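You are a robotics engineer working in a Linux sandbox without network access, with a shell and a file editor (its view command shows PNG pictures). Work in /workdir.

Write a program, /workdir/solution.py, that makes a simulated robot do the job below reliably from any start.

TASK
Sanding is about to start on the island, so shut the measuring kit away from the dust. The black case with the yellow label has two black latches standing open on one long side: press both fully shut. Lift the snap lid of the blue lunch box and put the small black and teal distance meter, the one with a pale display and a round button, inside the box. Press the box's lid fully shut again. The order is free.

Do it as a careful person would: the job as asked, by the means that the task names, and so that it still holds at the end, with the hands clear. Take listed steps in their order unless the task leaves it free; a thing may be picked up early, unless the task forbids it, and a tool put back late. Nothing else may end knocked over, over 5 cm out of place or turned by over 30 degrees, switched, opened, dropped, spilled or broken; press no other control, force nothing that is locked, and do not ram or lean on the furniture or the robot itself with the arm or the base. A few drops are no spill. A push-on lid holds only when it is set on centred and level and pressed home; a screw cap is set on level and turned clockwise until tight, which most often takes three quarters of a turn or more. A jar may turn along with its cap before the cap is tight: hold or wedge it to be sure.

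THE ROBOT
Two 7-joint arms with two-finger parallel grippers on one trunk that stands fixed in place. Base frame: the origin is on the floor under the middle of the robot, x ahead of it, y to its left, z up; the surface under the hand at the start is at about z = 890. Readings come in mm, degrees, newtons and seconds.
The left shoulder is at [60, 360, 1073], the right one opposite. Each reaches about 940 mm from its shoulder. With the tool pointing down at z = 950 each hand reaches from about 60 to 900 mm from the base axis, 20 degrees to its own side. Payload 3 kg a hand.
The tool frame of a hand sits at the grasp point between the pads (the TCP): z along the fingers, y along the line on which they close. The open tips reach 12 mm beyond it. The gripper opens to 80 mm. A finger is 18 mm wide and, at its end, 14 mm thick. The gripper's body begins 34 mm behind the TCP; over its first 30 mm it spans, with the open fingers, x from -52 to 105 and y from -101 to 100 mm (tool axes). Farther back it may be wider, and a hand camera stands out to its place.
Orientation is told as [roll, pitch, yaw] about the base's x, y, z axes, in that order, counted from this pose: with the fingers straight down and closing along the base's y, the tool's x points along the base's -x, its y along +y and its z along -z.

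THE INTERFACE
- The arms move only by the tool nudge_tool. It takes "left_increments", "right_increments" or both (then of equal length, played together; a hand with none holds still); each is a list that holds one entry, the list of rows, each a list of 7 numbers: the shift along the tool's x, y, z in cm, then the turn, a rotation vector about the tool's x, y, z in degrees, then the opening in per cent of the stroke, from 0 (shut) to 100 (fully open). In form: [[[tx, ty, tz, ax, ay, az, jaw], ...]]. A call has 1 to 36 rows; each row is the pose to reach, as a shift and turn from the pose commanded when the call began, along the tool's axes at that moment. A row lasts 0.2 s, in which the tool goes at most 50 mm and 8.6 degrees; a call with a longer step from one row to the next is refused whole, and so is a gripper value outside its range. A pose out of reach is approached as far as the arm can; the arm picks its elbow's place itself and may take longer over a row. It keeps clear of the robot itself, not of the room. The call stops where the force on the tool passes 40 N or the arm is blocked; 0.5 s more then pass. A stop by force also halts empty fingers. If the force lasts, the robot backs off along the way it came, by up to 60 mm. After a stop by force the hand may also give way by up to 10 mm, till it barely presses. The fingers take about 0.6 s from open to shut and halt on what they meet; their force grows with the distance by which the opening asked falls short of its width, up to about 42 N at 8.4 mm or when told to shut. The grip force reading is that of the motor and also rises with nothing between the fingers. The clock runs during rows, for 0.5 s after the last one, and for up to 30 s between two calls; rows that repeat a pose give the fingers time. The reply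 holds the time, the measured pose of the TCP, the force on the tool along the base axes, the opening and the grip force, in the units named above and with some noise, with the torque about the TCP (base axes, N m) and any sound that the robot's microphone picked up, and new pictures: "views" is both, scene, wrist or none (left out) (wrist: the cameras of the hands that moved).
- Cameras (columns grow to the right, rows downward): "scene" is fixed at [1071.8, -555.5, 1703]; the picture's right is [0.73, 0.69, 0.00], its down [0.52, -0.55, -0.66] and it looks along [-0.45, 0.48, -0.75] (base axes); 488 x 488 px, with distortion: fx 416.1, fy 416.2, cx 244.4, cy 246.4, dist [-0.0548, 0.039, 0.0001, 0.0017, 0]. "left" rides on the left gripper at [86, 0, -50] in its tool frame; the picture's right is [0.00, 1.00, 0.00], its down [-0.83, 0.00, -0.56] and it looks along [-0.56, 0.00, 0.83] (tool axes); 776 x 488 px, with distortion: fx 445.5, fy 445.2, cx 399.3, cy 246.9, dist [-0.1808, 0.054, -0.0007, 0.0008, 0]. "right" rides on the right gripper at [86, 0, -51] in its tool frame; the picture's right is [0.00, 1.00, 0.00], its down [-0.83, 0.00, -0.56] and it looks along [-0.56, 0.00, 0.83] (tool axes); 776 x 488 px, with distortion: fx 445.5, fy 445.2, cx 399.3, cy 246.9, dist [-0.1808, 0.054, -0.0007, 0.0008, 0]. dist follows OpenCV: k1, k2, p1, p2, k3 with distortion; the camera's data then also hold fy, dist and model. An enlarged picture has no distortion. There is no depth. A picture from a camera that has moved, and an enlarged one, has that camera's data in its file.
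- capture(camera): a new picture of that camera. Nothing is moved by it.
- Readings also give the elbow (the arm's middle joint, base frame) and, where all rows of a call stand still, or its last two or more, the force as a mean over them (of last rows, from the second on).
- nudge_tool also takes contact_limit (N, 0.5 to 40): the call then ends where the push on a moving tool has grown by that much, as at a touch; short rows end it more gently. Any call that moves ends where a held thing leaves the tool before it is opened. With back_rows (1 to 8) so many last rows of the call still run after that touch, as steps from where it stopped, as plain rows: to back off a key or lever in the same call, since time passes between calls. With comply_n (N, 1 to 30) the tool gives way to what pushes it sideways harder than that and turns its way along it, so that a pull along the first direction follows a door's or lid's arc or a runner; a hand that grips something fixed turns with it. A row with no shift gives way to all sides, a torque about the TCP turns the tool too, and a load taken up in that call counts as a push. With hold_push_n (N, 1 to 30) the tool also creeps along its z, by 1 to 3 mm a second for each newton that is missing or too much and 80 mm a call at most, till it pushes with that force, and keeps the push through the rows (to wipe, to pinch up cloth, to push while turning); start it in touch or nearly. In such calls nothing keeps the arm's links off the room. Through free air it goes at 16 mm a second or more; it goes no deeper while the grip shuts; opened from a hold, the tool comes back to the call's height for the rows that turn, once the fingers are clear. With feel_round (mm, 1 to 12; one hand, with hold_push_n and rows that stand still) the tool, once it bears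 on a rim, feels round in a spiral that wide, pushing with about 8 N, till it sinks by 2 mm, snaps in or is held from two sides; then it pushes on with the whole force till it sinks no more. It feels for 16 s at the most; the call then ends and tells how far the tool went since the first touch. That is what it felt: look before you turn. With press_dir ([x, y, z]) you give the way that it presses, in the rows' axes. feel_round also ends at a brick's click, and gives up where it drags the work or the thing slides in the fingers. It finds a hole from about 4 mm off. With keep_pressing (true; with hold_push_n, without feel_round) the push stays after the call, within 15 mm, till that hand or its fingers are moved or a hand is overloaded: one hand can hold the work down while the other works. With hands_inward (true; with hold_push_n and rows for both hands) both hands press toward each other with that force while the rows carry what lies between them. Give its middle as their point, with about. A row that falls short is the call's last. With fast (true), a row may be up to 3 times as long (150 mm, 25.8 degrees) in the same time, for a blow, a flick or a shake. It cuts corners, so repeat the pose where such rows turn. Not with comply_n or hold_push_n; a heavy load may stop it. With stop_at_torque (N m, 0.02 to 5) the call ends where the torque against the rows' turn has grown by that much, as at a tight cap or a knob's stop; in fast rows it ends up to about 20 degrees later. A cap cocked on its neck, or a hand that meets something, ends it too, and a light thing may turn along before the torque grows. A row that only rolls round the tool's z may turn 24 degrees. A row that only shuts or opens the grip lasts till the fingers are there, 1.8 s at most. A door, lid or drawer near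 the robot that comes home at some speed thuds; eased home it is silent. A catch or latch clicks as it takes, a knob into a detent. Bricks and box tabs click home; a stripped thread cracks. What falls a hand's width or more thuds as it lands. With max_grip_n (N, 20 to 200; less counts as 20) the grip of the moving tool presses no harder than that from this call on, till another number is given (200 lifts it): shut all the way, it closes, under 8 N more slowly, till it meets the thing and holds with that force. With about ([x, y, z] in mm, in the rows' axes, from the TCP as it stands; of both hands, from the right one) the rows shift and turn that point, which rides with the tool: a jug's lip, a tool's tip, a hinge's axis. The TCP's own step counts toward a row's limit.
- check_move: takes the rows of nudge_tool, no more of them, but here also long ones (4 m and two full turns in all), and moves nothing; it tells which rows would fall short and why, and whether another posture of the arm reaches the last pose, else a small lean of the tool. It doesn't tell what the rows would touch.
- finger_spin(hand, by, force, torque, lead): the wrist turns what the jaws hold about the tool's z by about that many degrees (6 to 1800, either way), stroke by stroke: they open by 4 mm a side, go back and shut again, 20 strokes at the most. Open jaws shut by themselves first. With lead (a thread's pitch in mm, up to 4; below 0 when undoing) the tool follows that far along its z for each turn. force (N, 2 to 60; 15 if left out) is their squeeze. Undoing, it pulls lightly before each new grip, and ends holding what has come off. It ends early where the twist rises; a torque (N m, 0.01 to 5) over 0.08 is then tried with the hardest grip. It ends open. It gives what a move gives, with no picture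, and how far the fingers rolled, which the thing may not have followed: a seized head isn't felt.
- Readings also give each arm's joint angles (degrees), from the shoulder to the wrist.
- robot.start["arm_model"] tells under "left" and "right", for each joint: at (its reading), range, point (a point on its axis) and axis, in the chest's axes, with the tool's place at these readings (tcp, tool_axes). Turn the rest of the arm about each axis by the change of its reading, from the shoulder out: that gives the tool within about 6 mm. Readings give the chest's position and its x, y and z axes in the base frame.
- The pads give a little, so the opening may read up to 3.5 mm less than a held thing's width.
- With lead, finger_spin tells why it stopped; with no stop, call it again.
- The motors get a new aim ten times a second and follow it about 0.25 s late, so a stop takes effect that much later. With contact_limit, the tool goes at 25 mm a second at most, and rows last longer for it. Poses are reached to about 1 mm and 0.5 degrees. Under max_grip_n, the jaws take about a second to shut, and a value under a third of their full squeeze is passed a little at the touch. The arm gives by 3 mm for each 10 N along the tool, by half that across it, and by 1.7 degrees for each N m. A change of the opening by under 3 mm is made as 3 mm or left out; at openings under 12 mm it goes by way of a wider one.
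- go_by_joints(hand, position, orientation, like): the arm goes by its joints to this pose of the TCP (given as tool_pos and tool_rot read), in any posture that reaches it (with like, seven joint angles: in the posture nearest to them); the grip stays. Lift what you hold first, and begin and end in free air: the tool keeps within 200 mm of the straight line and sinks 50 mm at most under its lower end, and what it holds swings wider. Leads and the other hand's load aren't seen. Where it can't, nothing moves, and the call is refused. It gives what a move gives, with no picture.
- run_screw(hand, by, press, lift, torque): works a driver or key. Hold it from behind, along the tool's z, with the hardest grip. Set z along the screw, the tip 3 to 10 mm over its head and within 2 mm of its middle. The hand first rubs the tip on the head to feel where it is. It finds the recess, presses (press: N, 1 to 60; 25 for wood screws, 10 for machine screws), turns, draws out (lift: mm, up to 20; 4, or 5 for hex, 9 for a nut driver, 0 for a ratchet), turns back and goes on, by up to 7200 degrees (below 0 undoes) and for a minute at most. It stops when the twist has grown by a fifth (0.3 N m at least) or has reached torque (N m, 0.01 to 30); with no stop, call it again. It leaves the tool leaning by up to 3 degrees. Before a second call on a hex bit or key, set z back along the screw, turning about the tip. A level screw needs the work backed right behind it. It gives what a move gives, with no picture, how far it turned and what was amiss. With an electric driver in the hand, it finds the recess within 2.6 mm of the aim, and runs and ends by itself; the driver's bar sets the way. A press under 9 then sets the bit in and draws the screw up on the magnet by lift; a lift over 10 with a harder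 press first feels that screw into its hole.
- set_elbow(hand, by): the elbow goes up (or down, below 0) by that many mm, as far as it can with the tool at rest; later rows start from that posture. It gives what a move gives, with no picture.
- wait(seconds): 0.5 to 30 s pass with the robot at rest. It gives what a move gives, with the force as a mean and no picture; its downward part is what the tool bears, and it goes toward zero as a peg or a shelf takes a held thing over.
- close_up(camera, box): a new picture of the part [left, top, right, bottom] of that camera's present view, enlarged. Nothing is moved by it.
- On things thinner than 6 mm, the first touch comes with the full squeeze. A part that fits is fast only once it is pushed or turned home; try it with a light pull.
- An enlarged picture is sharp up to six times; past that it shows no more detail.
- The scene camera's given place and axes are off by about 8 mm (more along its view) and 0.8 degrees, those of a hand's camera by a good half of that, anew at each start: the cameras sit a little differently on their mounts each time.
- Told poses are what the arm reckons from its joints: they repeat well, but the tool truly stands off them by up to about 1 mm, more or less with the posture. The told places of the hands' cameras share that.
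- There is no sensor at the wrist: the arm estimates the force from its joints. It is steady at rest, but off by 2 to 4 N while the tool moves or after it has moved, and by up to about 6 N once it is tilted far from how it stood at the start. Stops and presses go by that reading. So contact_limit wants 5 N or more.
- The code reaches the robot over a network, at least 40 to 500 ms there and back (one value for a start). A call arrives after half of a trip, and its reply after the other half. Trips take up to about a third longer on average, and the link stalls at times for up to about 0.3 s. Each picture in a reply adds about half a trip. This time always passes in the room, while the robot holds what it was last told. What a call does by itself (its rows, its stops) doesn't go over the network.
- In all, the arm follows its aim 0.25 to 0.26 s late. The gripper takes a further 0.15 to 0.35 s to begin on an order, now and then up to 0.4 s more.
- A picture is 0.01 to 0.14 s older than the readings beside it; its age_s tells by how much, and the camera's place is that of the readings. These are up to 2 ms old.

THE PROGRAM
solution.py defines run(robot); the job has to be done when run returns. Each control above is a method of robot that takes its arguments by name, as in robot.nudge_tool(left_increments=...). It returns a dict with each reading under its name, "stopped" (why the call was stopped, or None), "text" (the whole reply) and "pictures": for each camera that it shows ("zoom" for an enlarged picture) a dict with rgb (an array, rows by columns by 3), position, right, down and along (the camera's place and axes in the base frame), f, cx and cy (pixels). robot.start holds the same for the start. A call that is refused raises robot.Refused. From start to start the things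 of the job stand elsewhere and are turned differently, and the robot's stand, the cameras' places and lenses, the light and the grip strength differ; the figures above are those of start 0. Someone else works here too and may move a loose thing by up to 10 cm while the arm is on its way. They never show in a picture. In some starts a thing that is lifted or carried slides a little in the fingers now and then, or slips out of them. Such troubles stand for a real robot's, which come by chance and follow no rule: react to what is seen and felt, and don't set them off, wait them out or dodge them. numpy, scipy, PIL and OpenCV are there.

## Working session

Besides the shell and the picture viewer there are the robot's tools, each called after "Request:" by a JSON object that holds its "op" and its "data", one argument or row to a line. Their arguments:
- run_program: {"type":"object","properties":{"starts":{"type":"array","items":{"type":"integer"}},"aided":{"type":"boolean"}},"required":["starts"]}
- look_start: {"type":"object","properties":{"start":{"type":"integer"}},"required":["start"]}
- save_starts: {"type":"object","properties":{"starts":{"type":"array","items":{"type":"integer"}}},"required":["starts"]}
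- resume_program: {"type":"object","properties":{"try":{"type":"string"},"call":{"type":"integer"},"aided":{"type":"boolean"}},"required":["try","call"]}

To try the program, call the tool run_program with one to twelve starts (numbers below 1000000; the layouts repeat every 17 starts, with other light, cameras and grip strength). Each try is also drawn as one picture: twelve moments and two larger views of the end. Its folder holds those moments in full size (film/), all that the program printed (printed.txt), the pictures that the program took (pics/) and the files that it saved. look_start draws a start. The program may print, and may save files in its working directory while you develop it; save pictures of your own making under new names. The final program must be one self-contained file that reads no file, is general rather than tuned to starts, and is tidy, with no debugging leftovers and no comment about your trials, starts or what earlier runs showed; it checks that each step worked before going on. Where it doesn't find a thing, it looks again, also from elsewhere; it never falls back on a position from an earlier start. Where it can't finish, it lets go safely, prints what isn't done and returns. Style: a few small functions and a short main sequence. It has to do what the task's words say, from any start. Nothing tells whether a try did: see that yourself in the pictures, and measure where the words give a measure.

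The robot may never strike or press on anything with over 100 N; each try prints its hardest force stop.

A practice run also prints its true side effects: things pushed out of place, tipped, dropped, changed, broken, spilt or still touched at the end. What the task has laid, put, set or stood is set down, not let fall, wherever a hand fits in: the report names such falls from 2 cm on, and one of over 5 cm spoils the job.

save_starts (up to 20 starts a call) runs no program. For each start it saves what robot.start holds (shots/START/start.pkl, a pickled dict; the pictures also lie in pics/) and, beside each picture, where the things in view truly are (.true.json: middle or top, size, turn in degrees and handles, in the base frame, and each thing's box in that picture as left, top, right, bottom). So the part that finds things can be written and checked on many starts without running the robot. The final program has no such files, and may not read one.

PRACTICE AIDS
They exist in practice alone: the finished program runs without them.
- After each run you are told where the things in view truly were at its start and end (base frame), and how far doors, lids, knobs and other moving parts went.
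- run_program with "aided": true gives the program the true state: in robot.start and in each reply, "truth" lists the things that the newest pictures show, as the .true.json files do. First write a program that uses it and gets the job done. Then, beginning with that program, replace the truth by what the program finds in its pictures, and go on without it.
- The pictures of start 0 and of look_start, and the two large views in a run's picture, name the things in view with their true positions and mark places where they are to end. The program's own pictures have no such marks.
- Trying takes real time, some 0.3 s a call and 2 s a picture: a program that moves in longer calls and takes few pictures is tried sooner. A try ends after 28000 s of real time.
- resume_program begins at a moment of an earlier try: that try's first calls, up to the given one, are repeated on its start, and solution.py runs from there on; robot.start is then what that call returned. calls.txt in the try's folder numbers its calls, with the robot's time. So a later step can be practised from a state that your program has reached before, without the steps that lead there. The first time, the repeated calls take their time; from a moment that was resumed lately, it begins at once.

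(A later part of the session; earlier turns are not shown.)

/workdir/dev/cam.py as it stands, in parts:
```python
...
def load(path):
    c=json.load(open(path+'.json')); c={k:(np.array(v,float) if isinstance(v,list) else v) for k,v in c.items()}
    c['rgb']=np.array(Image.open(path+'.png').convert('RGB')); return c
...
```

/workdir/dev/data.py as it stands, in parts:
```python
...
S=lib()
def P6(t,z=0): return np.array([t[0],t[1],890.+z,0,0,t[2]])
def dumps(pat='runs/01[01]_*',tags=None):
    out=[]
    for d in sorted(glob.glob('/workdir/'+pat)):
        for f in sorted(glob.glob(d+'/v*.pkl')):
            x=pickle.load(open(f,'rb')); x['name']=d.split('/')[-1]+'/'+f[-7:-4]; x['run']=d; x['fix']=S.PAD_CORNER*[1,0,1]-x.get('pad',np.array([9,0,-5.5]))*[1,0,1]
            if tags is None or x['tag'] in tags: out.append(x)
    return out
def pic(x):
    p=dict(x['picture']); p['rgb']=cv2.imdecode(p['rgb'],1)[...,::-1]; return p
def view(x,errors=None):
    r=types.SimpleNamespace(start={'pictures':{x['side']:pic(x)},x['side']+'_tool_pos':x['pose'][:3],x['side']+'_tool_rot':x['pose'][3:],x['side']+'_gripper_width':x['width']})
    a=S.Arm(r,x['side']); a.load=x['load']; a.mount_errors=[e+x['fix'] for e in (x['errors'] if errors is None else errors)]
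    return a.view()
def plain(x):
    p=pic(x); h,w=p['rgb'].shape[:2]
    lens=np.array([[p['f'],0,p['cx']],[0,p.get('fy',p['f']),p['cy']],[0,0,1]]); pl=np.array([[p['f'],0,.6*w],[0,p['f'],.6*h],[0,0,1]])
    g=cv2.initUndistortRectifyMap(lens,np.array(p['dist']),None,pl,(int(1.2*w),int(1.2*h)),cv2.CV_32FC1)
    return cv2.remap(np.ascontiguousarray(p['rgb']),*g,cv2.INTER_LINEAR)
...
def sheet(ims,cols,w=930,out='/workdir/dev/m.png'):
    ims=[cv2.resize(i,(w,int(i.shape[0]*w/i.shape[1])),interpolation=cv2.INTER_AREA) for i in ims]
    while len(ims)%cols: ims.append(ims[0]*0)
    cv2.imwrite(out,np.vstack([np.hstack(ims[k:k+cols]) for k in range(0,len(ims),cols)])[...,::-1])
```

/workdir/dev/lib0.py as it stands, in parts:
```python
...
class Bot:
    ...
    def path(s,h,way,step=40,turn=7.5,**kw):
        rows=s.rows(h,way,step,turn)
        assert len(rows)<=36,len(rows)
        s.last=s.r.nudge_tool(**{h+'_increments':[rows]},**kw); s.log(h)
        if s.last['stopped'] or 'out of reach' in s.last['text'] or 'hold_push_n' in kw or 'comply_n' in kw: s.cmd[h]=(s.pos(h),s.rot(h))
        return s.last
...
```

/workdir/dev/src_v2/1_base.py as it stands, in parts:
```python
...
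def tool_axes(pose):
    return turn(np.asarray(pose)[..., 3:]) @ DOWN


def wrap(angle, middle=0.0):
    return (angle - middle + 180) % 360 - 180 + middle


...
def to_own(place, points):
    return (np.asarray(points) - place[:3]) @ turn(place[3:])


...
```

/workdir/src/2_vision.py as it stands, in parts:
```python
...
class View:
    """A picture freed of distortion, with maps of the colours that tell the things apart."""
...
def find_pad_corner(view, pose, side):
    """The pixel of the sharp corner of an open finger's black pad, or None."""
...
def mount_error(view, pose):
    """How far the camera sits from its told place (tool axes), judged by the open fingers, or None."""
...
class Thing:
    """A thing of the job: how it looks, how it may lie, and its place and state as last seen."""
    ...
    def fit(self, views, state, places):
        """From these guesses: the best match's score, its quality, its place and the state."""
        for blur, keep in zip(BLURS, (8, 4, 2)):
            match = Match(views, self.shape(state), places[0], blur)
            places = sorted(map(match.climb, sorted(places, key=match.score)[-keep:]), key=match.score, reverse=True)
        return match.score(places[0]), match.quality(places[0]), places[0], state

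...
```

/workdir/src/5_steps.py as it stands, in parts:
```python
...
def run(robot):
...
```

View /tmp/a.png

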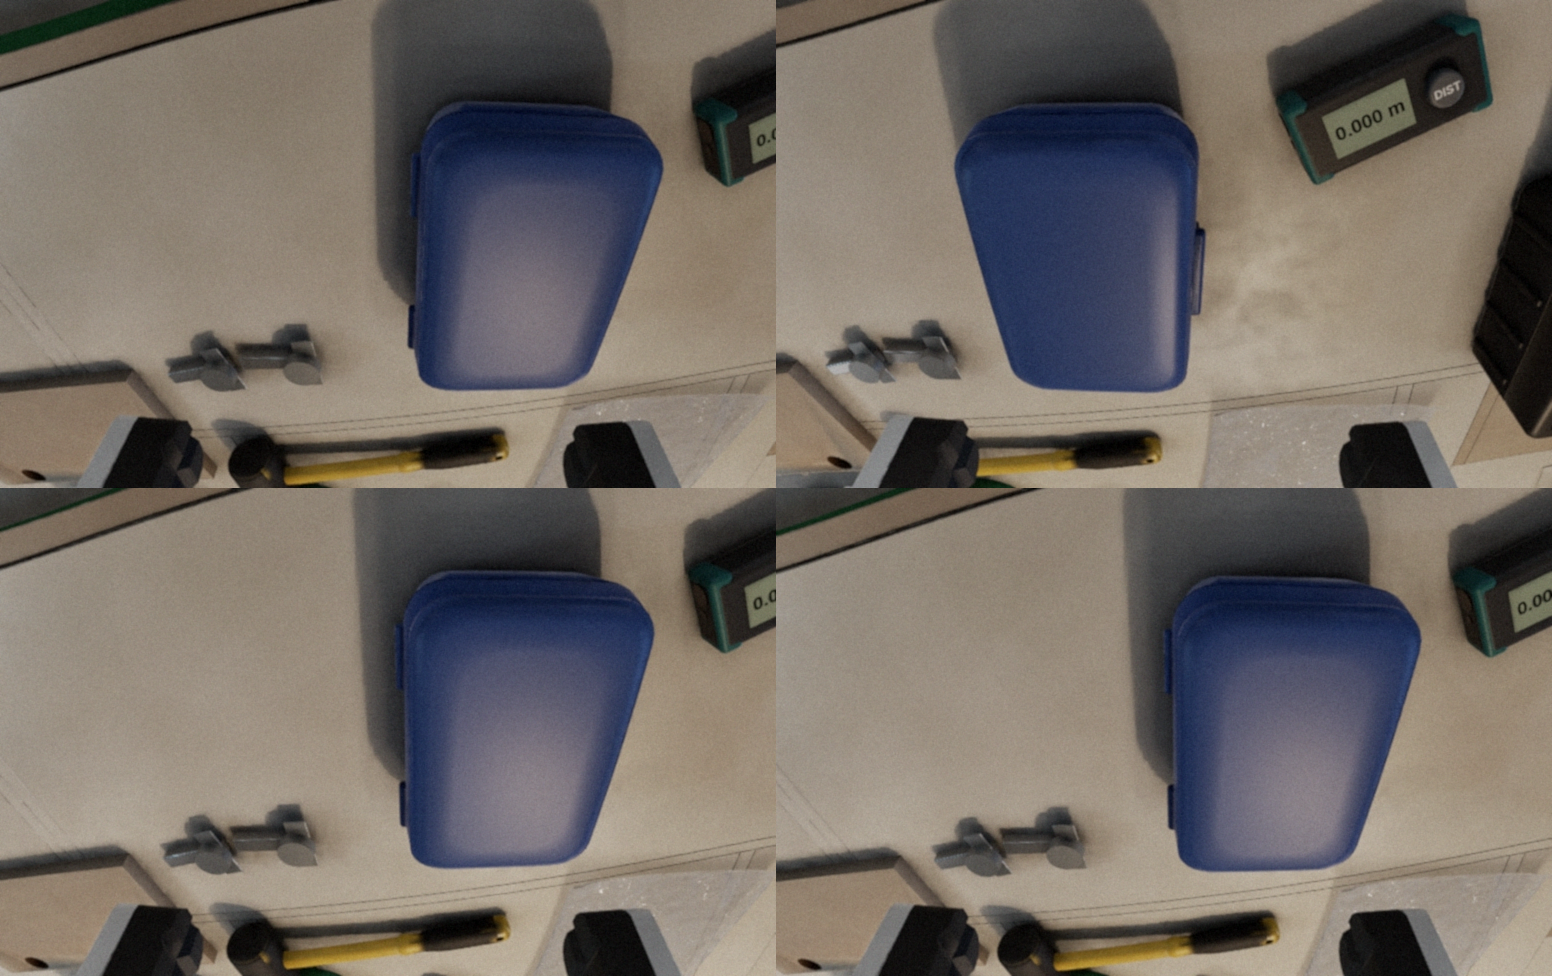

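View /tmp/b.png

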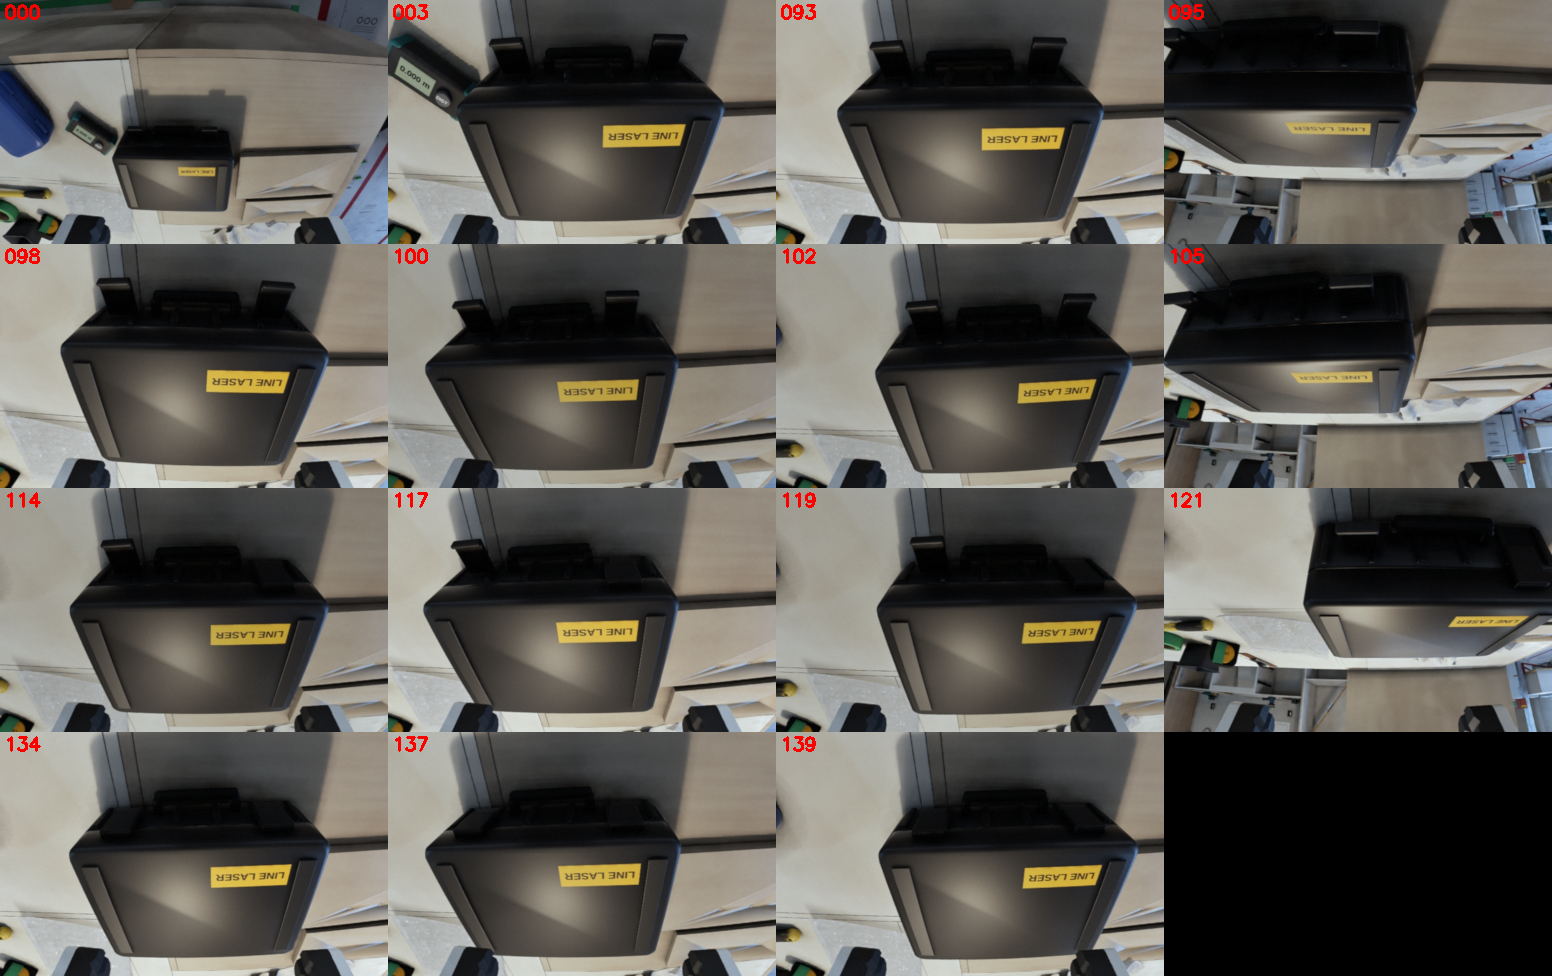

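Request:
{"op": "save_starts", "data": {
  "starts": [306,307,308,309,310,311,312,313,314,315,316,317,318,319,320,321,322]
}}

```text
shots/306: start.pkl, pics/000_scene.true.json, pics/000_right.true.json, pics/000_left.true.json
shots/307: start.pkl, pics/000_scene.true.json, pics/000_right.true.json, pics/000_left.true.json
shots/308: start.pkl, pics/000_scene.true.json, pics/000_right.true.json, pics/000_left.true.json
shots/309: start.pkl, pics/000_scene.true.json, pics/000_right.true.json, pics/000_left.true.json
shots/310: start.pkl, pics/000_scene.true.json, pics/000_right.true.json, pics/000_left.true.json
shots/311: start.pkl, pics/000_scene.true.json, pics/000_right.true.json, pics/000_left.true.json
shots/312: start.pkl, pics/000_scene.true.json, pics/000_right.true.json, pics/000_left.true.json
shots/313: start.pkl, pics/000_scene.true.json, pics/000_right.true.json, pics/000_left.true.json
shots/314: start.pkl, pics/000_scene.true.json, pics/000_right.true.json, pics/000_left.true.json
shots/315: start.pkl, pics/000_scene.true.json, pics/000_right.true.json, pics/000_left.true.json
shots/316: start.pkl, pics/000_scene.true.json, pics/000_right.true.json, pics/000_left.true.json
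shots/317: start.pkl, pics/000_scene.true.json, pics/000_right.true.json, pics/000_left.true.json
shots/318: start.pkl, pics/000_scene.true.json, pics/000_right.true.json, pics/000_left.true.json
shots/319: start.pkl, pics/000_scene.true.json, pics/000_right.true.json, pics/000_left.true.json
shots/320: start.pkl, pics/000_scene.true.json, pics/000_right.true.json, pics/000_left.true.json
shots/321: start.pkl, pics/000_scene.true.json, pics/000_right.true.json, pics/000_left.true.json
shots/322: start.pkl, pics/000_scene.true.json, pics/000_right.true.json, pics/000_left.true.json
```

```bash
cd /workdir && cat dev/data.py; ls dev; nproc; for r in $(ls runs | cut -c1-3 | sort -u); do echo -n "$r:$(ls -d runs/${r}_* | wc -l)/$(ls runs/${r}_*/v*.pkl 2>/dev/null | wc -l) "; done
```

```text
import glob,pickle,types,numpy as np,cv2,sys
def lib():
    m=types.ModuleType('sol'); exec(compile(''.join(open(f).read() for f in sorted(glob.glob('/workdir/src/*.py'))),'src','exec'),m.__dict__); return m
S=lib()
def P6(t,z=0): return np.array([t[0],t[1],890.+z,0,0,t[2]])
def dumps(pat='runs/01[01]_*',tags=None):
    out=[]
    for d in sorted(glob.glob('/workdir/'+pat)):
        for f in sorted(glob.glob(d+'/v*.pkl')):
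            x=pickle.load(open(f,'rb')); x['name']=d.split('/')[-1]+'/'+f[-7:-4]; x['run']=d; x['fix']=S.PAD_CORNER*[1,0,1]-x.get('pad',np.array([9,0,-5.5]))*[1,0,1]
            if tags is None or x['tag'] in tags: out.append(x)
    return out
def pic(x):
    p=dict(x['picture']); p['rgb']=cv2.imdecode(p['rgb'],1)[...,::-1]; return p
def view(x,errors=None):
    r=types.SimpleNamespace(start={'pictures':{x['side']:pic(x)},x['side']+'_tool_pos':x['pose'][:3],x['side']+'_tool_rot':x['pose'][3:],x['side']+'_gripper_width':x['width']})
    a=S.Arm(r,x['side']); a.load=x['load']; a.mount_errors=[e+x['fix'] for e in (x['errors'] if errors is None else errors)]
    return a.view()
def plain(x):
    p=pic(x); h,w=p['rgb'].shape[:2]
    lens=np.array([[p['f'],0,p['cx']],[0,p.get('fy',p['f']),p['cy']],[0,0,1]]); pl=np.array([[p['f'],0,.6*w],[0,p['f'],.6*h],[0,0,1]])
    g=cv2.initUndistortRectifyMap(lens,np.array(p['dist']),None,pl,(int(1.2*w),int(1.2*h)),cv2.CV_32FC1)
    return cv2.remap(np.ascontiguousarray(p['rgb']),*g,cv2.INTER_LINEAR)
def draw(x,v,items,gamma=.7,img=None):
    img=(255*(plain(x)/255.)**gamma).astype(np.uint8) if img is None else img
    for shape,place,col in items:
        for _,_,parts in shape:
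            m=v.outline([S.to_base(place,p) for p in parts])
            cv2.drawContours(img,cv2.findContours(m,cv2.RETR_LIST,cv2.CHAIN_APPROX_NONE)[0],-1,col,1)
    cv2.drawContours(img,cv2.findContours(np.uint8(v.seen>.5),cv2.RETR_LIST,cv2.CHAIN_APPROX_NONE)[0],-1,(255,255,255),1)
    cv2.putText(img,x['name']+' '+x['tag'],(5,20),0,.6,(255,0,0),2)
    return img
def sheet(ims,cols,w=930,out='/workdir/dev/m.png'):
    ims=[cv2.resize(i,(w,int(i.shape[0]*w/i.shape[1])),interpolation=cv2.INTER_AREA) for i in ims]
    while len(ims)%cols: ims.append(ims[0]*0)
    cv2.imwrite(out,np.vstack([np.hstack(ims[k:k+cols]) for k in range(0,len(ims),cols)])[...,::-1])
build.sh
cam.py
collect.py
d1.py
d2.py
d3.py
d4.py
d5.py
d6.pkl
d6.py
d7.py
d8.py
d9.py
data.py
e1.py
e2.py
e3.py
e4.py
e5.py
e6.py
ev.py
ev2.py
ev3.pkl
ev3.py
ev_box.pkl
ev_case.pkl
ev_meter.pkl
hand.py
lib0.py
lib1.py
m.png
m2.png
mont.py
overlay.py
plan.py
plan2.py
res.py
scenes_a.png
scenes_b.png
sheet.py
show.sh
slip.py
solution_v2.py
src_v1
src_v2
strip.py
summ.py
sv.py
t1.py
t2.py
t3.py
t4.py
t5.py
t6.py
tb.txt
tc.txt
tm.txt
tune.py
x0.py
x1.py
2
002:1/0 003:1/0 004:1/0 005:1/0 006:1/0 007:1/0 008:1/0 009:1/0 010:2/37 011:12/222 012:1/4 013:1/35 014:3/99 015:1/0 016:1/0 017:1/0 018:1/0 019:1/0 020:3/76 021:8/253 022:7/154 023:8/178 024:5/5 025:5/143 026:5/194 027:6/136 028:9/218 032:8/198 033:9/0 034:8/0 
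```

```bash
cd /workdir && cat > dev/convert.py <<'EOF'
# make dumps from unaided runs (pose from the camera's data, truth from the saved start)
from data import *
import json, os
from scipy.spatial.transform import Rotation
for d in sorted(sum((glob.glob('/workdir/runs/'+p) for p in sys.argv[1:]),[])):
    k=d.split('start')[1]; st=pickle.load(open(f'/workdir/shots/{k}/start.pkl','rb')); T={}
    for f in glob.glob(f'/workdir/shots/{k}/pics/*.true.json'):
        j=json.load(open(f)); j=j if isinstance(j,list) else j.get('things',j)
        for t in j: T[t['name']]=t
    out={}
    t=T['lunch box']; out['box']=np.array([*t['centre'][:2],S.wrap(t['yaw']+90)])
    if 'distance meter' in T: t=T['distance meter']; out['meter']=np.array([*t['centre'][:2],t['yaw']])
    for n,s in(('laser case left latch',1),('laser case right latch',-1)):
        if n in T:
            t=T[n]; a=-np.array(t['axis']); out['case']=np.r_[(np.array(t['pivot'])-s*81*a)[:2],np.degrees(np.arctan2(a[1],a[0]))-90]
    errs={'left':[],'right':[]}; n=0
    for f in sorted(glob.glob(d+'/pics/*_[lr]*.png')):
        side=f.split('_')[-1][:-4]; p=json.load(open(f[:-3]+'json')); p0=st['pictures'][side]
        pose0=np.r_[st[side+'_tool_pos'],st[side+'_tool_rot']]; A0=S.tool_axes(pose0)
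        C0=np.array([p0['right'],p0['down'],p0['along']]).T; C=np.array([p['right'],p['down'],p['along']]).T
        A=C@np.linalg.inv(C0)@A0; off=A0.T@(np.array(p0['position'])-pose0[:3])
        pose=np.r_[np.array(p['position'])-A@off,Rotation.from_matrix(A@S.DOWN).as_euler('xyz',degrees=True)]
        rgb=cv2.imread(f); e=S.mount_error(S.View(dict(p,rgb=rgb[...,::-1])),pose)
        if e is not None: errs[side].append(e)
        n+=1; pickle.dump(dict(picture=dict(p,rgb=cv2.imencode('.png',rgb)[1]),pose=pose,width=80.,load=None,truth=out,side=side,tag='x'+os.path.basename(f)[:3],errors=list(errs[side]),pad=S.PAD_CORNER),open(d+'/v%03d.pkl'%n,'wb'))
    print(d,n,{s:np.median(e,0).round(1) for s,e in errs.items()})
EOF
cd dev && python convert.py '033_*' '034_*'
```

```text
/workdir/runs/033_start306 21 {'left': array([ 3.6,  4.3, -7.7]), 'right': array([ 4.2, -0.9, -7.7])}
/workdir/runs/033_start307 31 {'left': array([ 3.5,  0.1, -5.7]), 'right': array([-0.7,  4.2,  4.9])}
/workdir/runs/033_start308 21 {'left': array([-3.1,  4.1, -0.3]), 'right': array([ 2.7, -5.1,  0. ])}
/workdir/runs/033_start309 21 {'left': array([ 3.7, -1.8, -6. ]), 'right': array([ 2.6,  1.4, -9.5])}
/workdir/runs/033_start310 30 {'left': array([ 8.1,  4.5, -3.5]), 'right': array([-5.2,  0.6, -0.5])}
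/workdir/runs/033_start311 24 {'left': array([ 2.1, -0.3, -0.3]), 'right': array([-8.4, -0.2,  0.3])}
/workdir/runs/033_start312 22 {'left': array([-4.9,  0.1, -0.8]), 'right': array([ 1.1,  1.8, -6.3])}
/workdir/runs/033_start313 21 {'left': array([ 9.4,  3.5, -9.6]), 'right': array([ 1.2,  0.1, -4.4])}
/workdir/runs/033_start314 27 {'left': array([-2.9,  0.8, -5.7]), 'right': array([ 6.8,  4.2, -7.9])}
/workdir/runs/034_start315 22 {'left': array([-5.9,  4.7,  1.4]), 'right': array([0.2, 0.1, 0.4])}
/workdir/runs/034_start316 25 {'left': array([ 3.7,  4.9, -5.3]), 'right': array([  6.5,  -4.6, -13.1])}
/workdir/runs/034_start317 25 {'left': array([ 1.5, -1.2, -0.1]), 'right': array([-2.4,  0.2,  1. ])}
/workdir/runs/034_start318 27 {'left': array([-2.5,  1.9, -5.3]), 'right': array([-3.3, -4.1, -2.3])}
/workdir/runs/034_start319 21 {'left': array([ 1.2, -3.8, -4.6]), 'right': array([  6.3,  -1.9, -10. ])}
/workdir/runs/034_start320 27 {'left': array([  5. ,  -2.5, -10.6]), 'right': array([ 3.9, -1.2, -6.5])}
/workdir/runs/034_start321 32 {'left': array([4.7, 2.7, 4.3]), 'right': array([-0.6,  2.5, -2. ])}
/workdir/runs/034_start322 21 {'left': array([ 0.3, -2.1,  5. ]), 'right': array([  5.9,   2.9, -12.4])}
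```

```bash
cd /workdir/dev && cat > f1.py <<'EOF'
from data import *
from multiprocessing import Pool
def top_views():
    out=[]
    for x in dumps('runs/0[123]*'):
        if x['side']!='right' or 'box' not in x['truth'] or x['name'].endswith('001') or x['name'].endswith('002') and not x['tag'].startswith('x0'): continue
        if x['tag'].startswith('x'):
            n=int(x['tag'][1:])
            if not(4<n<9 or ('307' in x['name'] and n in(11,29,47))): continue
        elif x['truth'].get('lid',0)>1 or not x['tag'].endswith('find'): continue
        b=P6(x['truth']['box']); own=S.to_own(b,x['picture']['position'])
        if abs(abs(own[0])-69)<25 and abs(abs(own[1])-170)<40: out.append(x)
    return out
def filled(blue):
    contours,_=cv2.findContours(np.uint8(blue>0.5),cv2.RETR_EXTERNAL,cv2.CHAIN_APPROX_SIMPLE)
    m=cv2.drawContours(np.zeros_like(blue),contours,-1,1,-1)
    return np.maximum(blue,cv2.erode(m,np.ones((5,5))))
def one(x):
    res=[]
    for mode in (0,1):
        v=view(x)
        if mode: v.maps['blue']=filled(v.maps['blue'])
        T=S.Thing('b',S.box_shape,[], 'blue',[],0,0); b=P6(x['truth']['box'])
        a=T.fit([v],0,[b]); f=T.fit([v],0,[b+[0,0,0,0,0,180]])
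        res+= [a[0]-f[0],a[1],*S.to_own(b,a[2][:3])[:2],S.wrap(a[2][5]-b[5])]
    return x['name'],S.to_own(b,x['picture']['position'])[0]>0,res
if __name__=='__main__':
    X=top_views(); print(len(X))
    R=Pool(2).map(one,X); pickle.dump(R,open('f1.pkl','wb'))
    for n,h,r in sorted(R,key=lambda r:r[2][0])[:25]: print(n,'hinge' if h else 'lip  ',np.round(r,2))
    A=np.array([r for _,_,r in R]); H=np.array([h for _,h,_ in R])
    for s in (H,~H): print(s.sum(),np.percentile(A[s],[0,5,50,95,100],axis=0).round(2))
EOF
time python f1.py
```

```text
213
033_start307/004 hinge [ -2.03   0.46   1.81 -12.99  -0.75  -1.97   0.53   2.26 -13.44  -1.35]
033_start307/010 hinge [ -1.98   0.46   2.   -14.47  -0.75  -2.21   0.52   2.5  -14.98  -1.05]
033_start307/006 lip   [ 2.68  0.87  1.24 -0.51 -0.6   2.78  0.88  1.24 -0.5  -0.6 ]
027_start2/019 lip   [ 3.52  0.88 -0.74  0.5   0.15  3.59  0.89 -0.86  0.49  0.15]
021_start2/017 lip   [ 3.85  0.88 -1.    0.25  0.3   3.94  0.89 -1.    0.25  0.3 ]
027_start16/025 lip   [ 5.31  0.89  0.26  1.5  -0.3   5.66  0.92 -0.    1.25  0.15]
022_start5/004 lip   [ 5.35  0.8  -0.09 -4.25 -0.45  5.77  0.83 -0.73 -4.23  0.15]
023_start16/015 lip   [ 5.38  0.89  0.21  2.27 -0.9   5.49  0.91  0.24  1.99 -0.6 ]
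022_start16/017 lip   [ 5.53  0.89  0.01  1.76  0.    5.79  0.92  0.27  1.75 -0.3 ]
021_start5/004 lip   [ 5.54  0.81  0.12 -4.44 -0.6   5.67  0.84 -0.04 -3.98 -0.15]
027_start16/005 lip   [ 5.64  0.9  -0.25  2.   -0.15  5.7   0.92 -0.25  2.   -0.15]
022_start5/007 lip   [ 5.65  0.82  0.67 -3.21 -0.6   5.29  0.83  0.48 -4.5   0.  ]
022_start16/016 lip   [ 5.67  0.9  -0.    1.75  0.    6.98  0.94  0.25  1.25 -0.3 ]
027_start16/024 lip   [ 5.73  0.9  -0.75  1.75  0.    5.82  0.92 -0.78  1.75  0.  ]
033_start307/014 hinge [ 5.74  0.86 -2.51  0.75 -1.35  5.98  0.89 -2.24  0.58 -1.05]
022_start16/004 lip   [ 5.74  0.89 -0.25  2.    0.    5.72  0.92 -0.24  1.73 -0.15]
021_start5/014 lip   [ 5.76  0.81 -0.01 -3.5  -0.15  5.71  0.83  0.03 -3.25 -0.3 ]
034_start320/004 lip   [ 5.8   0.85 -0.   -3.5  -0.15  5.86  0.85 -0.   -3.5  -0.15]
022_start5/022 lip   [ 5.86  0.82  0.48 -3.95 -0.75  5.98  0.85  0.49 -3.75 -1.05]
023_start16/016 lip   [ 5.9   0.9   0.48  2.01 -1.05  5.84  0.92  0.04  2.24 -0.75]
023_start16/004 lip   [ 5.98  0.9  -0.04  2.   -0.15  6.11  0.93 -0.25  1.75 -0.15]
028_start101/005 lip   [ 6.    0.9   0.1  -1.    0.3   6.05  0.92  0.01 -1.    0.3 ]
028_start102/010 lip   [ 6.04  0.91 -0.75  0.25 -0.3   6.08  0.91 -0.76  0.28 -0.3 ]
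021_start5/010 lip   [ 6.05  0.82 -0.01 -3.5  -0.15  6.07  0.84  0.21 -3.92 -0.45]
022_start5/020 lip   [ 6.05  0.83  0.04 -3.75 -1.05  5.96  0.85 -0.1  -4.   -0.9 ]
47 [[ -2.03   0.46  -2.51 -14.47  -1.35  -2.21   0.52  -2.24 -14.98  -1.35]
 [  5.91   0.86  -1.73  -2.02  -1.05   6.08   0.89  -1.76  -2.09  -1.05]
 [  6.89   0.9   -0.25  -0.24   0.     6.97   0.92  -0.25  -0.24   0.  ]
 [  7.28   0.92   3.75   2.92   0.75   7.35   0.94   3.75   2.93   0.71]
 [  7.35   0.93   3.99   3.5    0.9    7.39   0.95   4.     3.5    0.9 ]]
166 [[ 2.68  0.8  -3.76 -4.51 -1.35  2.78  0.83 -3.78 -4.5  -1.35]
 [ 5.64  0.84 -2.51 -3.39 -0.9   5.71  0.85 -2.5  -3.42 -0.9 ]
 [ 6.77  0.91  0.23 -0.27 -0.3   6.81  0.92  0.24 -0.44 -0.3 ]
 [ 7.06  0.93  2.5   2.75  0.6   7.07  0.94  2.5   2.75  0.6 ]
 [ 7.19  0.94  3.75  3.49  1.05  7.2   0.95  3.75  3.48  1.05]]
real	1m1.767s
user	1m49.375s
sys	0m2.978s
```

```bash
cd /workdir/dev && cat > f2.py <<'EOF'
from data import *
D=[x for x in dumps('runs/033_start307') if x['side']=='right']; ims=[]
for x in D:
    v=S.View(pic(x)); px=[S.find_pad_corner(v,x['pose'],s) for s in(-1,1)]; e=S.mount_error(v,x['pose'])
    print(x['name'],x['tag'],x['picture']['age_s'],x['pose'].round(1),px,None if e is None else e.round(1),np.median(x['errors'],0).round(1) if x['errors'] else None)
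    if x['tag'] in('x000','x006','x009','x011','x029','x047'):
        im=(255*(plain(x)/255.)**.55).astype(np.uint8)
        for p in px:
            if p is not None: cv2.circle(im,tuple(int(a) for a in p),4,(255,0,0),1)
        cv2.putText(im,x['tag'],(400,420),0,.8,(255,0,0),2); ims.append(im[380:,60:860])
sheet(ims,2,800)
EOF
python f2.py
```

```text
033_start307/002 x000 0.03 [ 525.7 -244.7 1295.1   -0.     0.     0. ] [array([251., 541.], dtype=float32), array([739., 537.], dtype=float32)] [16.5 -5.5 -5.2] [16.5 -5.5 -5.2]
033_start307/004 x006 0.054 [ 5.9050e+02 -3.8700e+02  1.1348e+03 -0.0000e+00  1.0000e-01 -1.0100e+01] [array([275., 537.], dtype=float32), array([751. , 559.5], dtype=float32)] None [16.5 -5.5 -5.2]
033_start307/005 x009 0.04 [ 5.5990e+02 -2.2000e+02  1.2301e+03 -1.0000e-01 -1.0000e-01 -3.0000e-01] [array([116.5, 453. ], dtype=float32), array([752., 560.], dtype=float32)] None [16.5 -5.5 -5.2]
033_start307/006 x011 0.042 [ 6.1370e+02 -2.5260e+02  1.1345e+03  0.0000e+00  2.0000e-01 -9.5000e+00] [array([137., 551.], dtype=float32), array([743.5, 544. ], dtype=float32)] [-0.8  4.9  4.9] [ 7.8 -0.3 -0.1]
033_start307/007 x014 0.035 [ 5.8650e+02 -1.3500e+02  1.1351e+03 -0.0000e+00  2.0000e-01  2.3000e+01] [array([129., 565.], dtype=float32), array([862.5, 525.5], dtype=float32)] None [ 7.8 -0.3 -0.1]
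033_start307/008 x018 0.043 [ 6.7400e+02 -4.2410e+02  1.0259e+03  3.0000e-01 -1.9900e+01  8.0300e+01] [array([146.5, 534. ], dtype=float32), array([750., 557.], dtype=float32)] None [ 7.8 -0.3 -0.1]
033_start307/009 x021 0.026 [ 6.786e+02 -4.236e+02  9.466e+02 -3.000e-01 -2.030e+01  7.850e+01] [array([130.5, 563. ], dtype=float32), array([746., 549.], dtype=float32)] [-0.8  5.1  6.3] [-0.8  4.9  4.9]
033_start307/010 x029 0.05 [ 6.022e+02 -3.788e+02  1.135e+03 -0.000e+00 -1.000e-01 -1.150e+01] [array([272., 535.], dtype=float32), array([740.5, 539. ], dtype=float32)] [20.  -8.2 -7.5] [ 7.8 -0.3 -0.1]
033_start307/011 x031 0.046 [ 5.9720e+02 -1.3610e+02  1.1365e+03  3.0000e-01 -0.0000e+00  2.2500e+01] [array([144. , 540.5], dtype=float32), array([746., 548.], dtype=float32)] [-0.7  4.1  4.4] [-0.7  4.1  4.4]
033_start307/012 x036 0.028 [ 673.4 -414.6 1025.8   -0.   -20.1   78.7] [array([130. , 564.5], dtype=float32), array([750. , 557.5], dtype=float32)] [-0.7  4.8  7. ] [-0.7  4.5  4.7]
033_start307/013 x038 0.044 [ 676.4 -416.1  946.7   -0.   -20.1   78.7] [array([137., 551.], dtype=float32), array([751., 559.], dtype=float32)] [-0.7  4.2  6.1] [-0.7  4.2  4.9]
033_start307/014 x047 0.026 [ 6.0090e+02 -3.7110e+02  1.1351e+03 -1.0000e-01  1.0000e-01 -1.1500e+01] [array([267.5, 536. ], dtype=float32), array([751., 560.], dtype=float32)] None [-0.7  4.2  4.9]
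033_start307/015 x049 0.025 [ 6.0080e+02 -1.2940e+02  1.1353e+03  2.0000e-01 -1.0000e-01  2.2900e+01] [array([138., 550.], dtype=float32), array([864.5, 504. ], dtype=float32)] None [-0.7  4.2  4.9]
033_start307/016 x054 0.023 [ 7.1890e+02 -2.2290e+02  1.0262e+03  1.0000e-01  1.9700e+01  7.9100e+01] [array([142.5, 542. ], dtype=float32), array([743., 543.], dtype=float32)] [-0.8  4.5  4.1] [-0.7  4.3  4.7]
033_start307/017 x056 0.04 [ 7.139e+02 -2.227e+02  9.466e+02  1.000e-01  1.970e+01  7.910e+01] [array([144., 539.], dtype=float32), array([742.5, 541. ], dtype=float32)] [-0.8  4.4  3.7] [-0.7  4.4  4.4]
033_start307/018 x067 0.027 [ 6.0090e+02 -3.6720e+02  1.1345e+03 -1.0000e-01  3.0000e-01 -1.1100e+01] [array([261. , 538.5], dtype=float32), array([751., 560.], dtype=float32)] None [-0.7  4.4  4.4]
033_start307/019 x069 0.053 [ 6.0000e+02 -1.2960e+02  1.1355e+03  1.0000e-01 -1.0000e-01  2.3100e+01] [array([139.5, 549. ], dtype=float32), array([864.5, 507.5], dtype=float32)] None [-0.7  4.4  4.4]
033_start307/020 x073 0.041 [ 6.2300e+02 -1.2130e+02  1.0141e+03  1.0000e-01  1.0000e-01  1.1050e+02] [array([194.5, 478. ], dtype=float32), array([744. , 545.5], dtype=float32)] None [-0.7  4.4  4.4]
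033_start307/021 x076 0.034 [ 6.224e+02 -1.180e+02  9.518e+02 -2.000e-01 -4.000e-01  1.106e+02] [array([141., 545.], dtype=float32), array([750., 558.], dtype=float32)] [-0.6  4.   5.5] [-0.7  4.3  4.7]
033_start307/022 x089 0.039 [ 6.0090e+02 -3.6800e+02  1.1347e+03 -0.0000e+00  1.0000e-01 -1.1300e+01] [array([262., 538.], dtype=float32), array([738., 535.], dtype=float32)] [18.4 -6.7 -6.7] [-0.7  4.2  4.4]
033_start307/023 x092 0.048 [ 6.7340e+02 -3.1270e+02  1.1346e+03 -1.0000e-01 -1.0000e-01  4.4000e+00] [array([130.5, 563. ], dtype=float32), array([745.5, 549. ], dtype=float32)] [-0.7  5.2  6.3] [-0.7  4.3  4.7]
033_start307/024 x094 0.024 [ 6.7840e+02 -4.0970e+02  1.0878e+03 -3.0000e+01 -2.0000e-01 -1.1400e+01] [array([142., 543.], dtype=float32), array([748.5, 555. ], dtype=float32)] [-0.6  4.   5.1] [-0.7  4.2  4.9]
033_start307/025 x100 0.031 [ 6.0210e+02 -3.6960e+02  1.1349e+03 -0.0000e+00  1.0000e-01 -1.0600e+01] [array([258.5, 535. ], dtype=float32), array([750. , 557.5], dtype=float32)] None [-0.7  4.2  4.9]
033_start307/026 x109 0.032 [ 599.7 -364.8 1134.     0.    -0.   -11.4] [array([259.5, 539. ], dtype=float32), array([750., 557.], dtype=float32)] None [-0.7  4.2  4.9]
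```

View /workdir/dev/m.png

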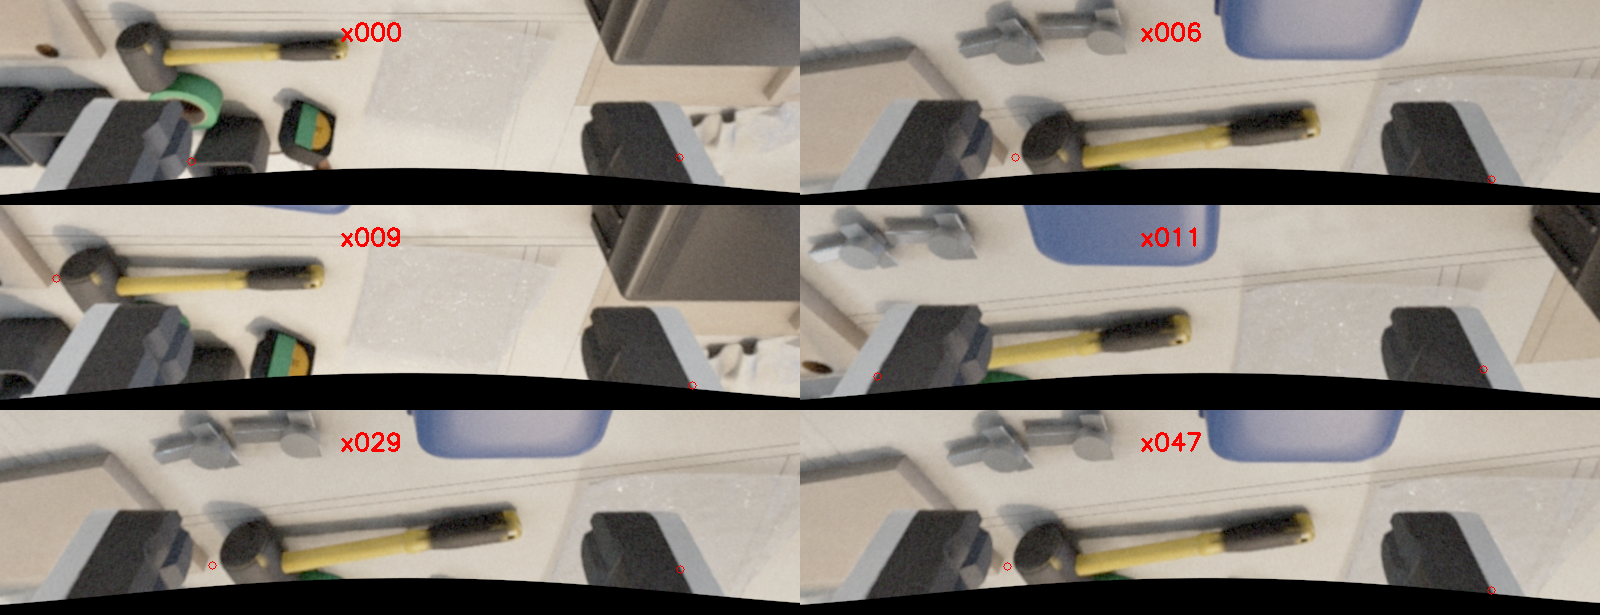

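```bash
cd /workdir/dev && cat > f3.py <<'EOF'
from data import *
from multiprocessing import Pool
import os
def one(d):
    out={}
    for x in dumps('runs/'+os.path.basename(d)):
        if x['width']<79: continue
        v=S.View(pic(x)); px=[S.find_pad_corner(v,x['pose'],s) for s in(-1,1)]; e=S.mount_error(v,x['pose'])
        out.setdefault(x['side'],[]).append((x['name'],px,e))
    return d,out
if __name__=='__main__':
    ds=[d for d in sorted(glob.glob('/workdir/runs/0[123]*')) if len(glob.glob(d+'/v*.pkl'))>10]
    R=Pool(2).map(one,ds); pickle.dump(R,open('f3.pkl','wb'))
    for d,o in R:
        for side,L in o.items():
            E=[e for _,_,e in L if e is not None]
            if not E: print(d,side,'NONE',len(L)); continue
            m=np.median(E,0); run=[]; acc=[]
            for _,_,e in L:
                if e is not None: acc.append(e)
                run.append(np.linalg.norm((np.median(acc,0) if acc else 0)-m))
            bad=sum(np.linalg.norm(e-m)>3 for e in E); none=len(L)-len(E)
            rows=np.median([p[1] for _,px,_ in L for p in px if p is not None])
            if bad or none>1 or max(run)>3: print(os.path.basename(d),side,len(L),'none',none,'bad',bad,'m',m.round(1),'row',rows,'running',np.round(run[:6],0))
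    print(len(R))
EOF
time python f3.py
```

```text
011_start15 left 8 none 1 bad 2 m [2.8 1.  3.6] row 546.5 running [0. 1. 2. 1. 0. 0.]
011_start5 left 8 none 0 bad 1 m [ 3.7 -1.5 -3.1] row 514.0 running [1. 1. 0. 0. 0. 0.]
011_start7 left 8 none 0 bad 1 m [ 4.2  0.5 -6.6] row 497.0 running [0. 0. 0. 0. 0. 0.]
014_start0 right 23 none 12 bad 0 m [ 1.9  3.9 -3.8] row 506.0 running [0. 0. 0. 0. 0. 0.]
014_start1 right 25 none 13 bad 0 m [1.  3.6 1. ] row 531.0 running [0. 0. 0. 0. 0. 0.]
014_start4 right 27 none 13 bad 0 m [ 0.1  3.9 -5.9] row 491.0 running [0. 0. 0. 0. 0. 0.]
020_start1 right 18 none 2 bad 0 m [1.  3.7 1.1] row 531.0 running [0. 0. 0. 0. 0. 0.]
021_start10 right 26 none 3 bad 2 m [-3.9  2.7 -1.1] row 506.0 running [0. 0. 0. 0. 0. 0.]
021_start11 right 11 none 2 bad 1 m [-2.7  1.8 -0.1] row 514.0 running [0. 0. 0. 0. 0. 0.]
022_start11 right 23 none 4 bad 0 m [-2.5  1.8 -0.1] row 514.0 running [0. 0. 0. 0. 0. 0.]
022_start13 right 23 none 1 bad 1 m [-5.5 -1.7 -8.7] row 474.0 running [1. 0. 0. 0. 0. 0.]
023_start13 right 14 none 1 bad 1 m [-5.5 -1.7 -8.8] row 474.0 running [1. 0. 0. 0. 0. 0.]
023_start15 left 7 none 1 bad 1 m [3.  0.8 3.5] row 547.0 running [0. 0. 1. 0. 0. 0.]
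023_start28 right 18 none 7 bad 0 m [ 7.2 -2.4 -5.7] row 512.0 running [0. 0. 0. 0. 0. 0.]
027_start12 right 17 none 0 bad 1 m [ 1.6  3.3 -1.1] row 519.0 running [1. 1. 1. 0. 0. 0.]
027_start13 right 17 none 0 bad 2 m [-5.4 -1.8 -8.7] row 474.0 running [1. 1. 1. 0. 0. 0.]
027_start16 right 23 none 2 bad 0 m [  8.7   1.3 -13.2] row 483.0 running [0. 0. 0. 0. 0. 0.]
027_start3 right 36 none 1 bad 1 m [ 6.3  1.5 -2.7] row 526.0 running [1. 1. 1. 1. 1. 1.]
028_start100 right 18 none 1 bad 1 m [ 1.8  2.3 -8.3] row 486.5 running [0. 0. 0. 0. 0. 0.]
028_start104 right 15 none 0 bad 2 m [ 5.5 -1.2 -8.9] row 492.0 running [0. 0. 0. 0. 0. 0.]
032_start217 right 20 none 0 bad 1 m [ 6.6 -0.5 -3.3] row 523.5 running [1. 0. 0. 0. 1. 0.]
032_start219 right 17 none 1 bad 2 m [  7.2   3.4 -12.4] row 480.0 running [0. 0. 0. 0. 0. 0.]
032_start247 right 14 none 0 bad 1 m [-4.   0.4  6. ] row 544.0 running [0. 0. 0. 0. 0. 0.]
032_start253 right 17 none 2 bad 1 m [ 0.9  7.8 -6. ] row 491.0 running [10.  0.  0.  0.  0.  0.]
033_start307 right 24 none 11 bad 3 m [-0.7  4.2  4.9] row 544.5 running [22. 22. 22. 11. 11. 11.]
034_start316 right 18 none 4 bad 0 m [  6.5  -4.6 -13.1] row 478.0 running [0. 0. 0. 0. 0. 0.]
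034_start317 right 18 none 4 bad 0 m [-2.4  0.2  1. ] row 521.0 running [0. 0. 0. 0. 0. 0.]
034_start319 right 14 none 1 bad 1 m [  6.3  -1.9 -10. ] row 488.0 running [0. 0. 0. 0. 0. 0.]
034_start320 right 20 none 0 bad 1 m [ 3.9 -1.2 -6.5] row 500.0 running [0. 0. 0. 0. 0. 0.]
034_start321 left 15 none 13 bad 2 m [4.7 2.7 4.3] row 555.0 running [7. 7. 7. 7. 7. 7.]
94
real	3m39.958s
user	6m56.238s
sys	0m1.902s
```

```bash
cd /workdir/dev && cat > f4.py <<'EOF'
from data import *
ims=[]
for run,side in (('033_start307','right'),('034_start321','left'),('032_start253','right'),('034_start316','right')):
    D=[x for x in dumps('runs/'+run) if x['side']==side and x['width']>79]
    for n in (1,2,len(D)):
        m=np.min([S.View(pic(x)).maps['dark'] for x in D[:n]],0)
        im=np.uint8(np.clip((-m-2.8)/2.8*255,0,255))[350:,60:870]; im=cv2.cvtColor(im,cv2.COLOR_GRAY2RGB); cv2.putText(im,f'{run} {side} {n}',(270,20),0,.6,(255,0,0),2); ims.append(im)
sheet(ims,3,620)
EOF
python f4.py
```

```text
(no output)
```

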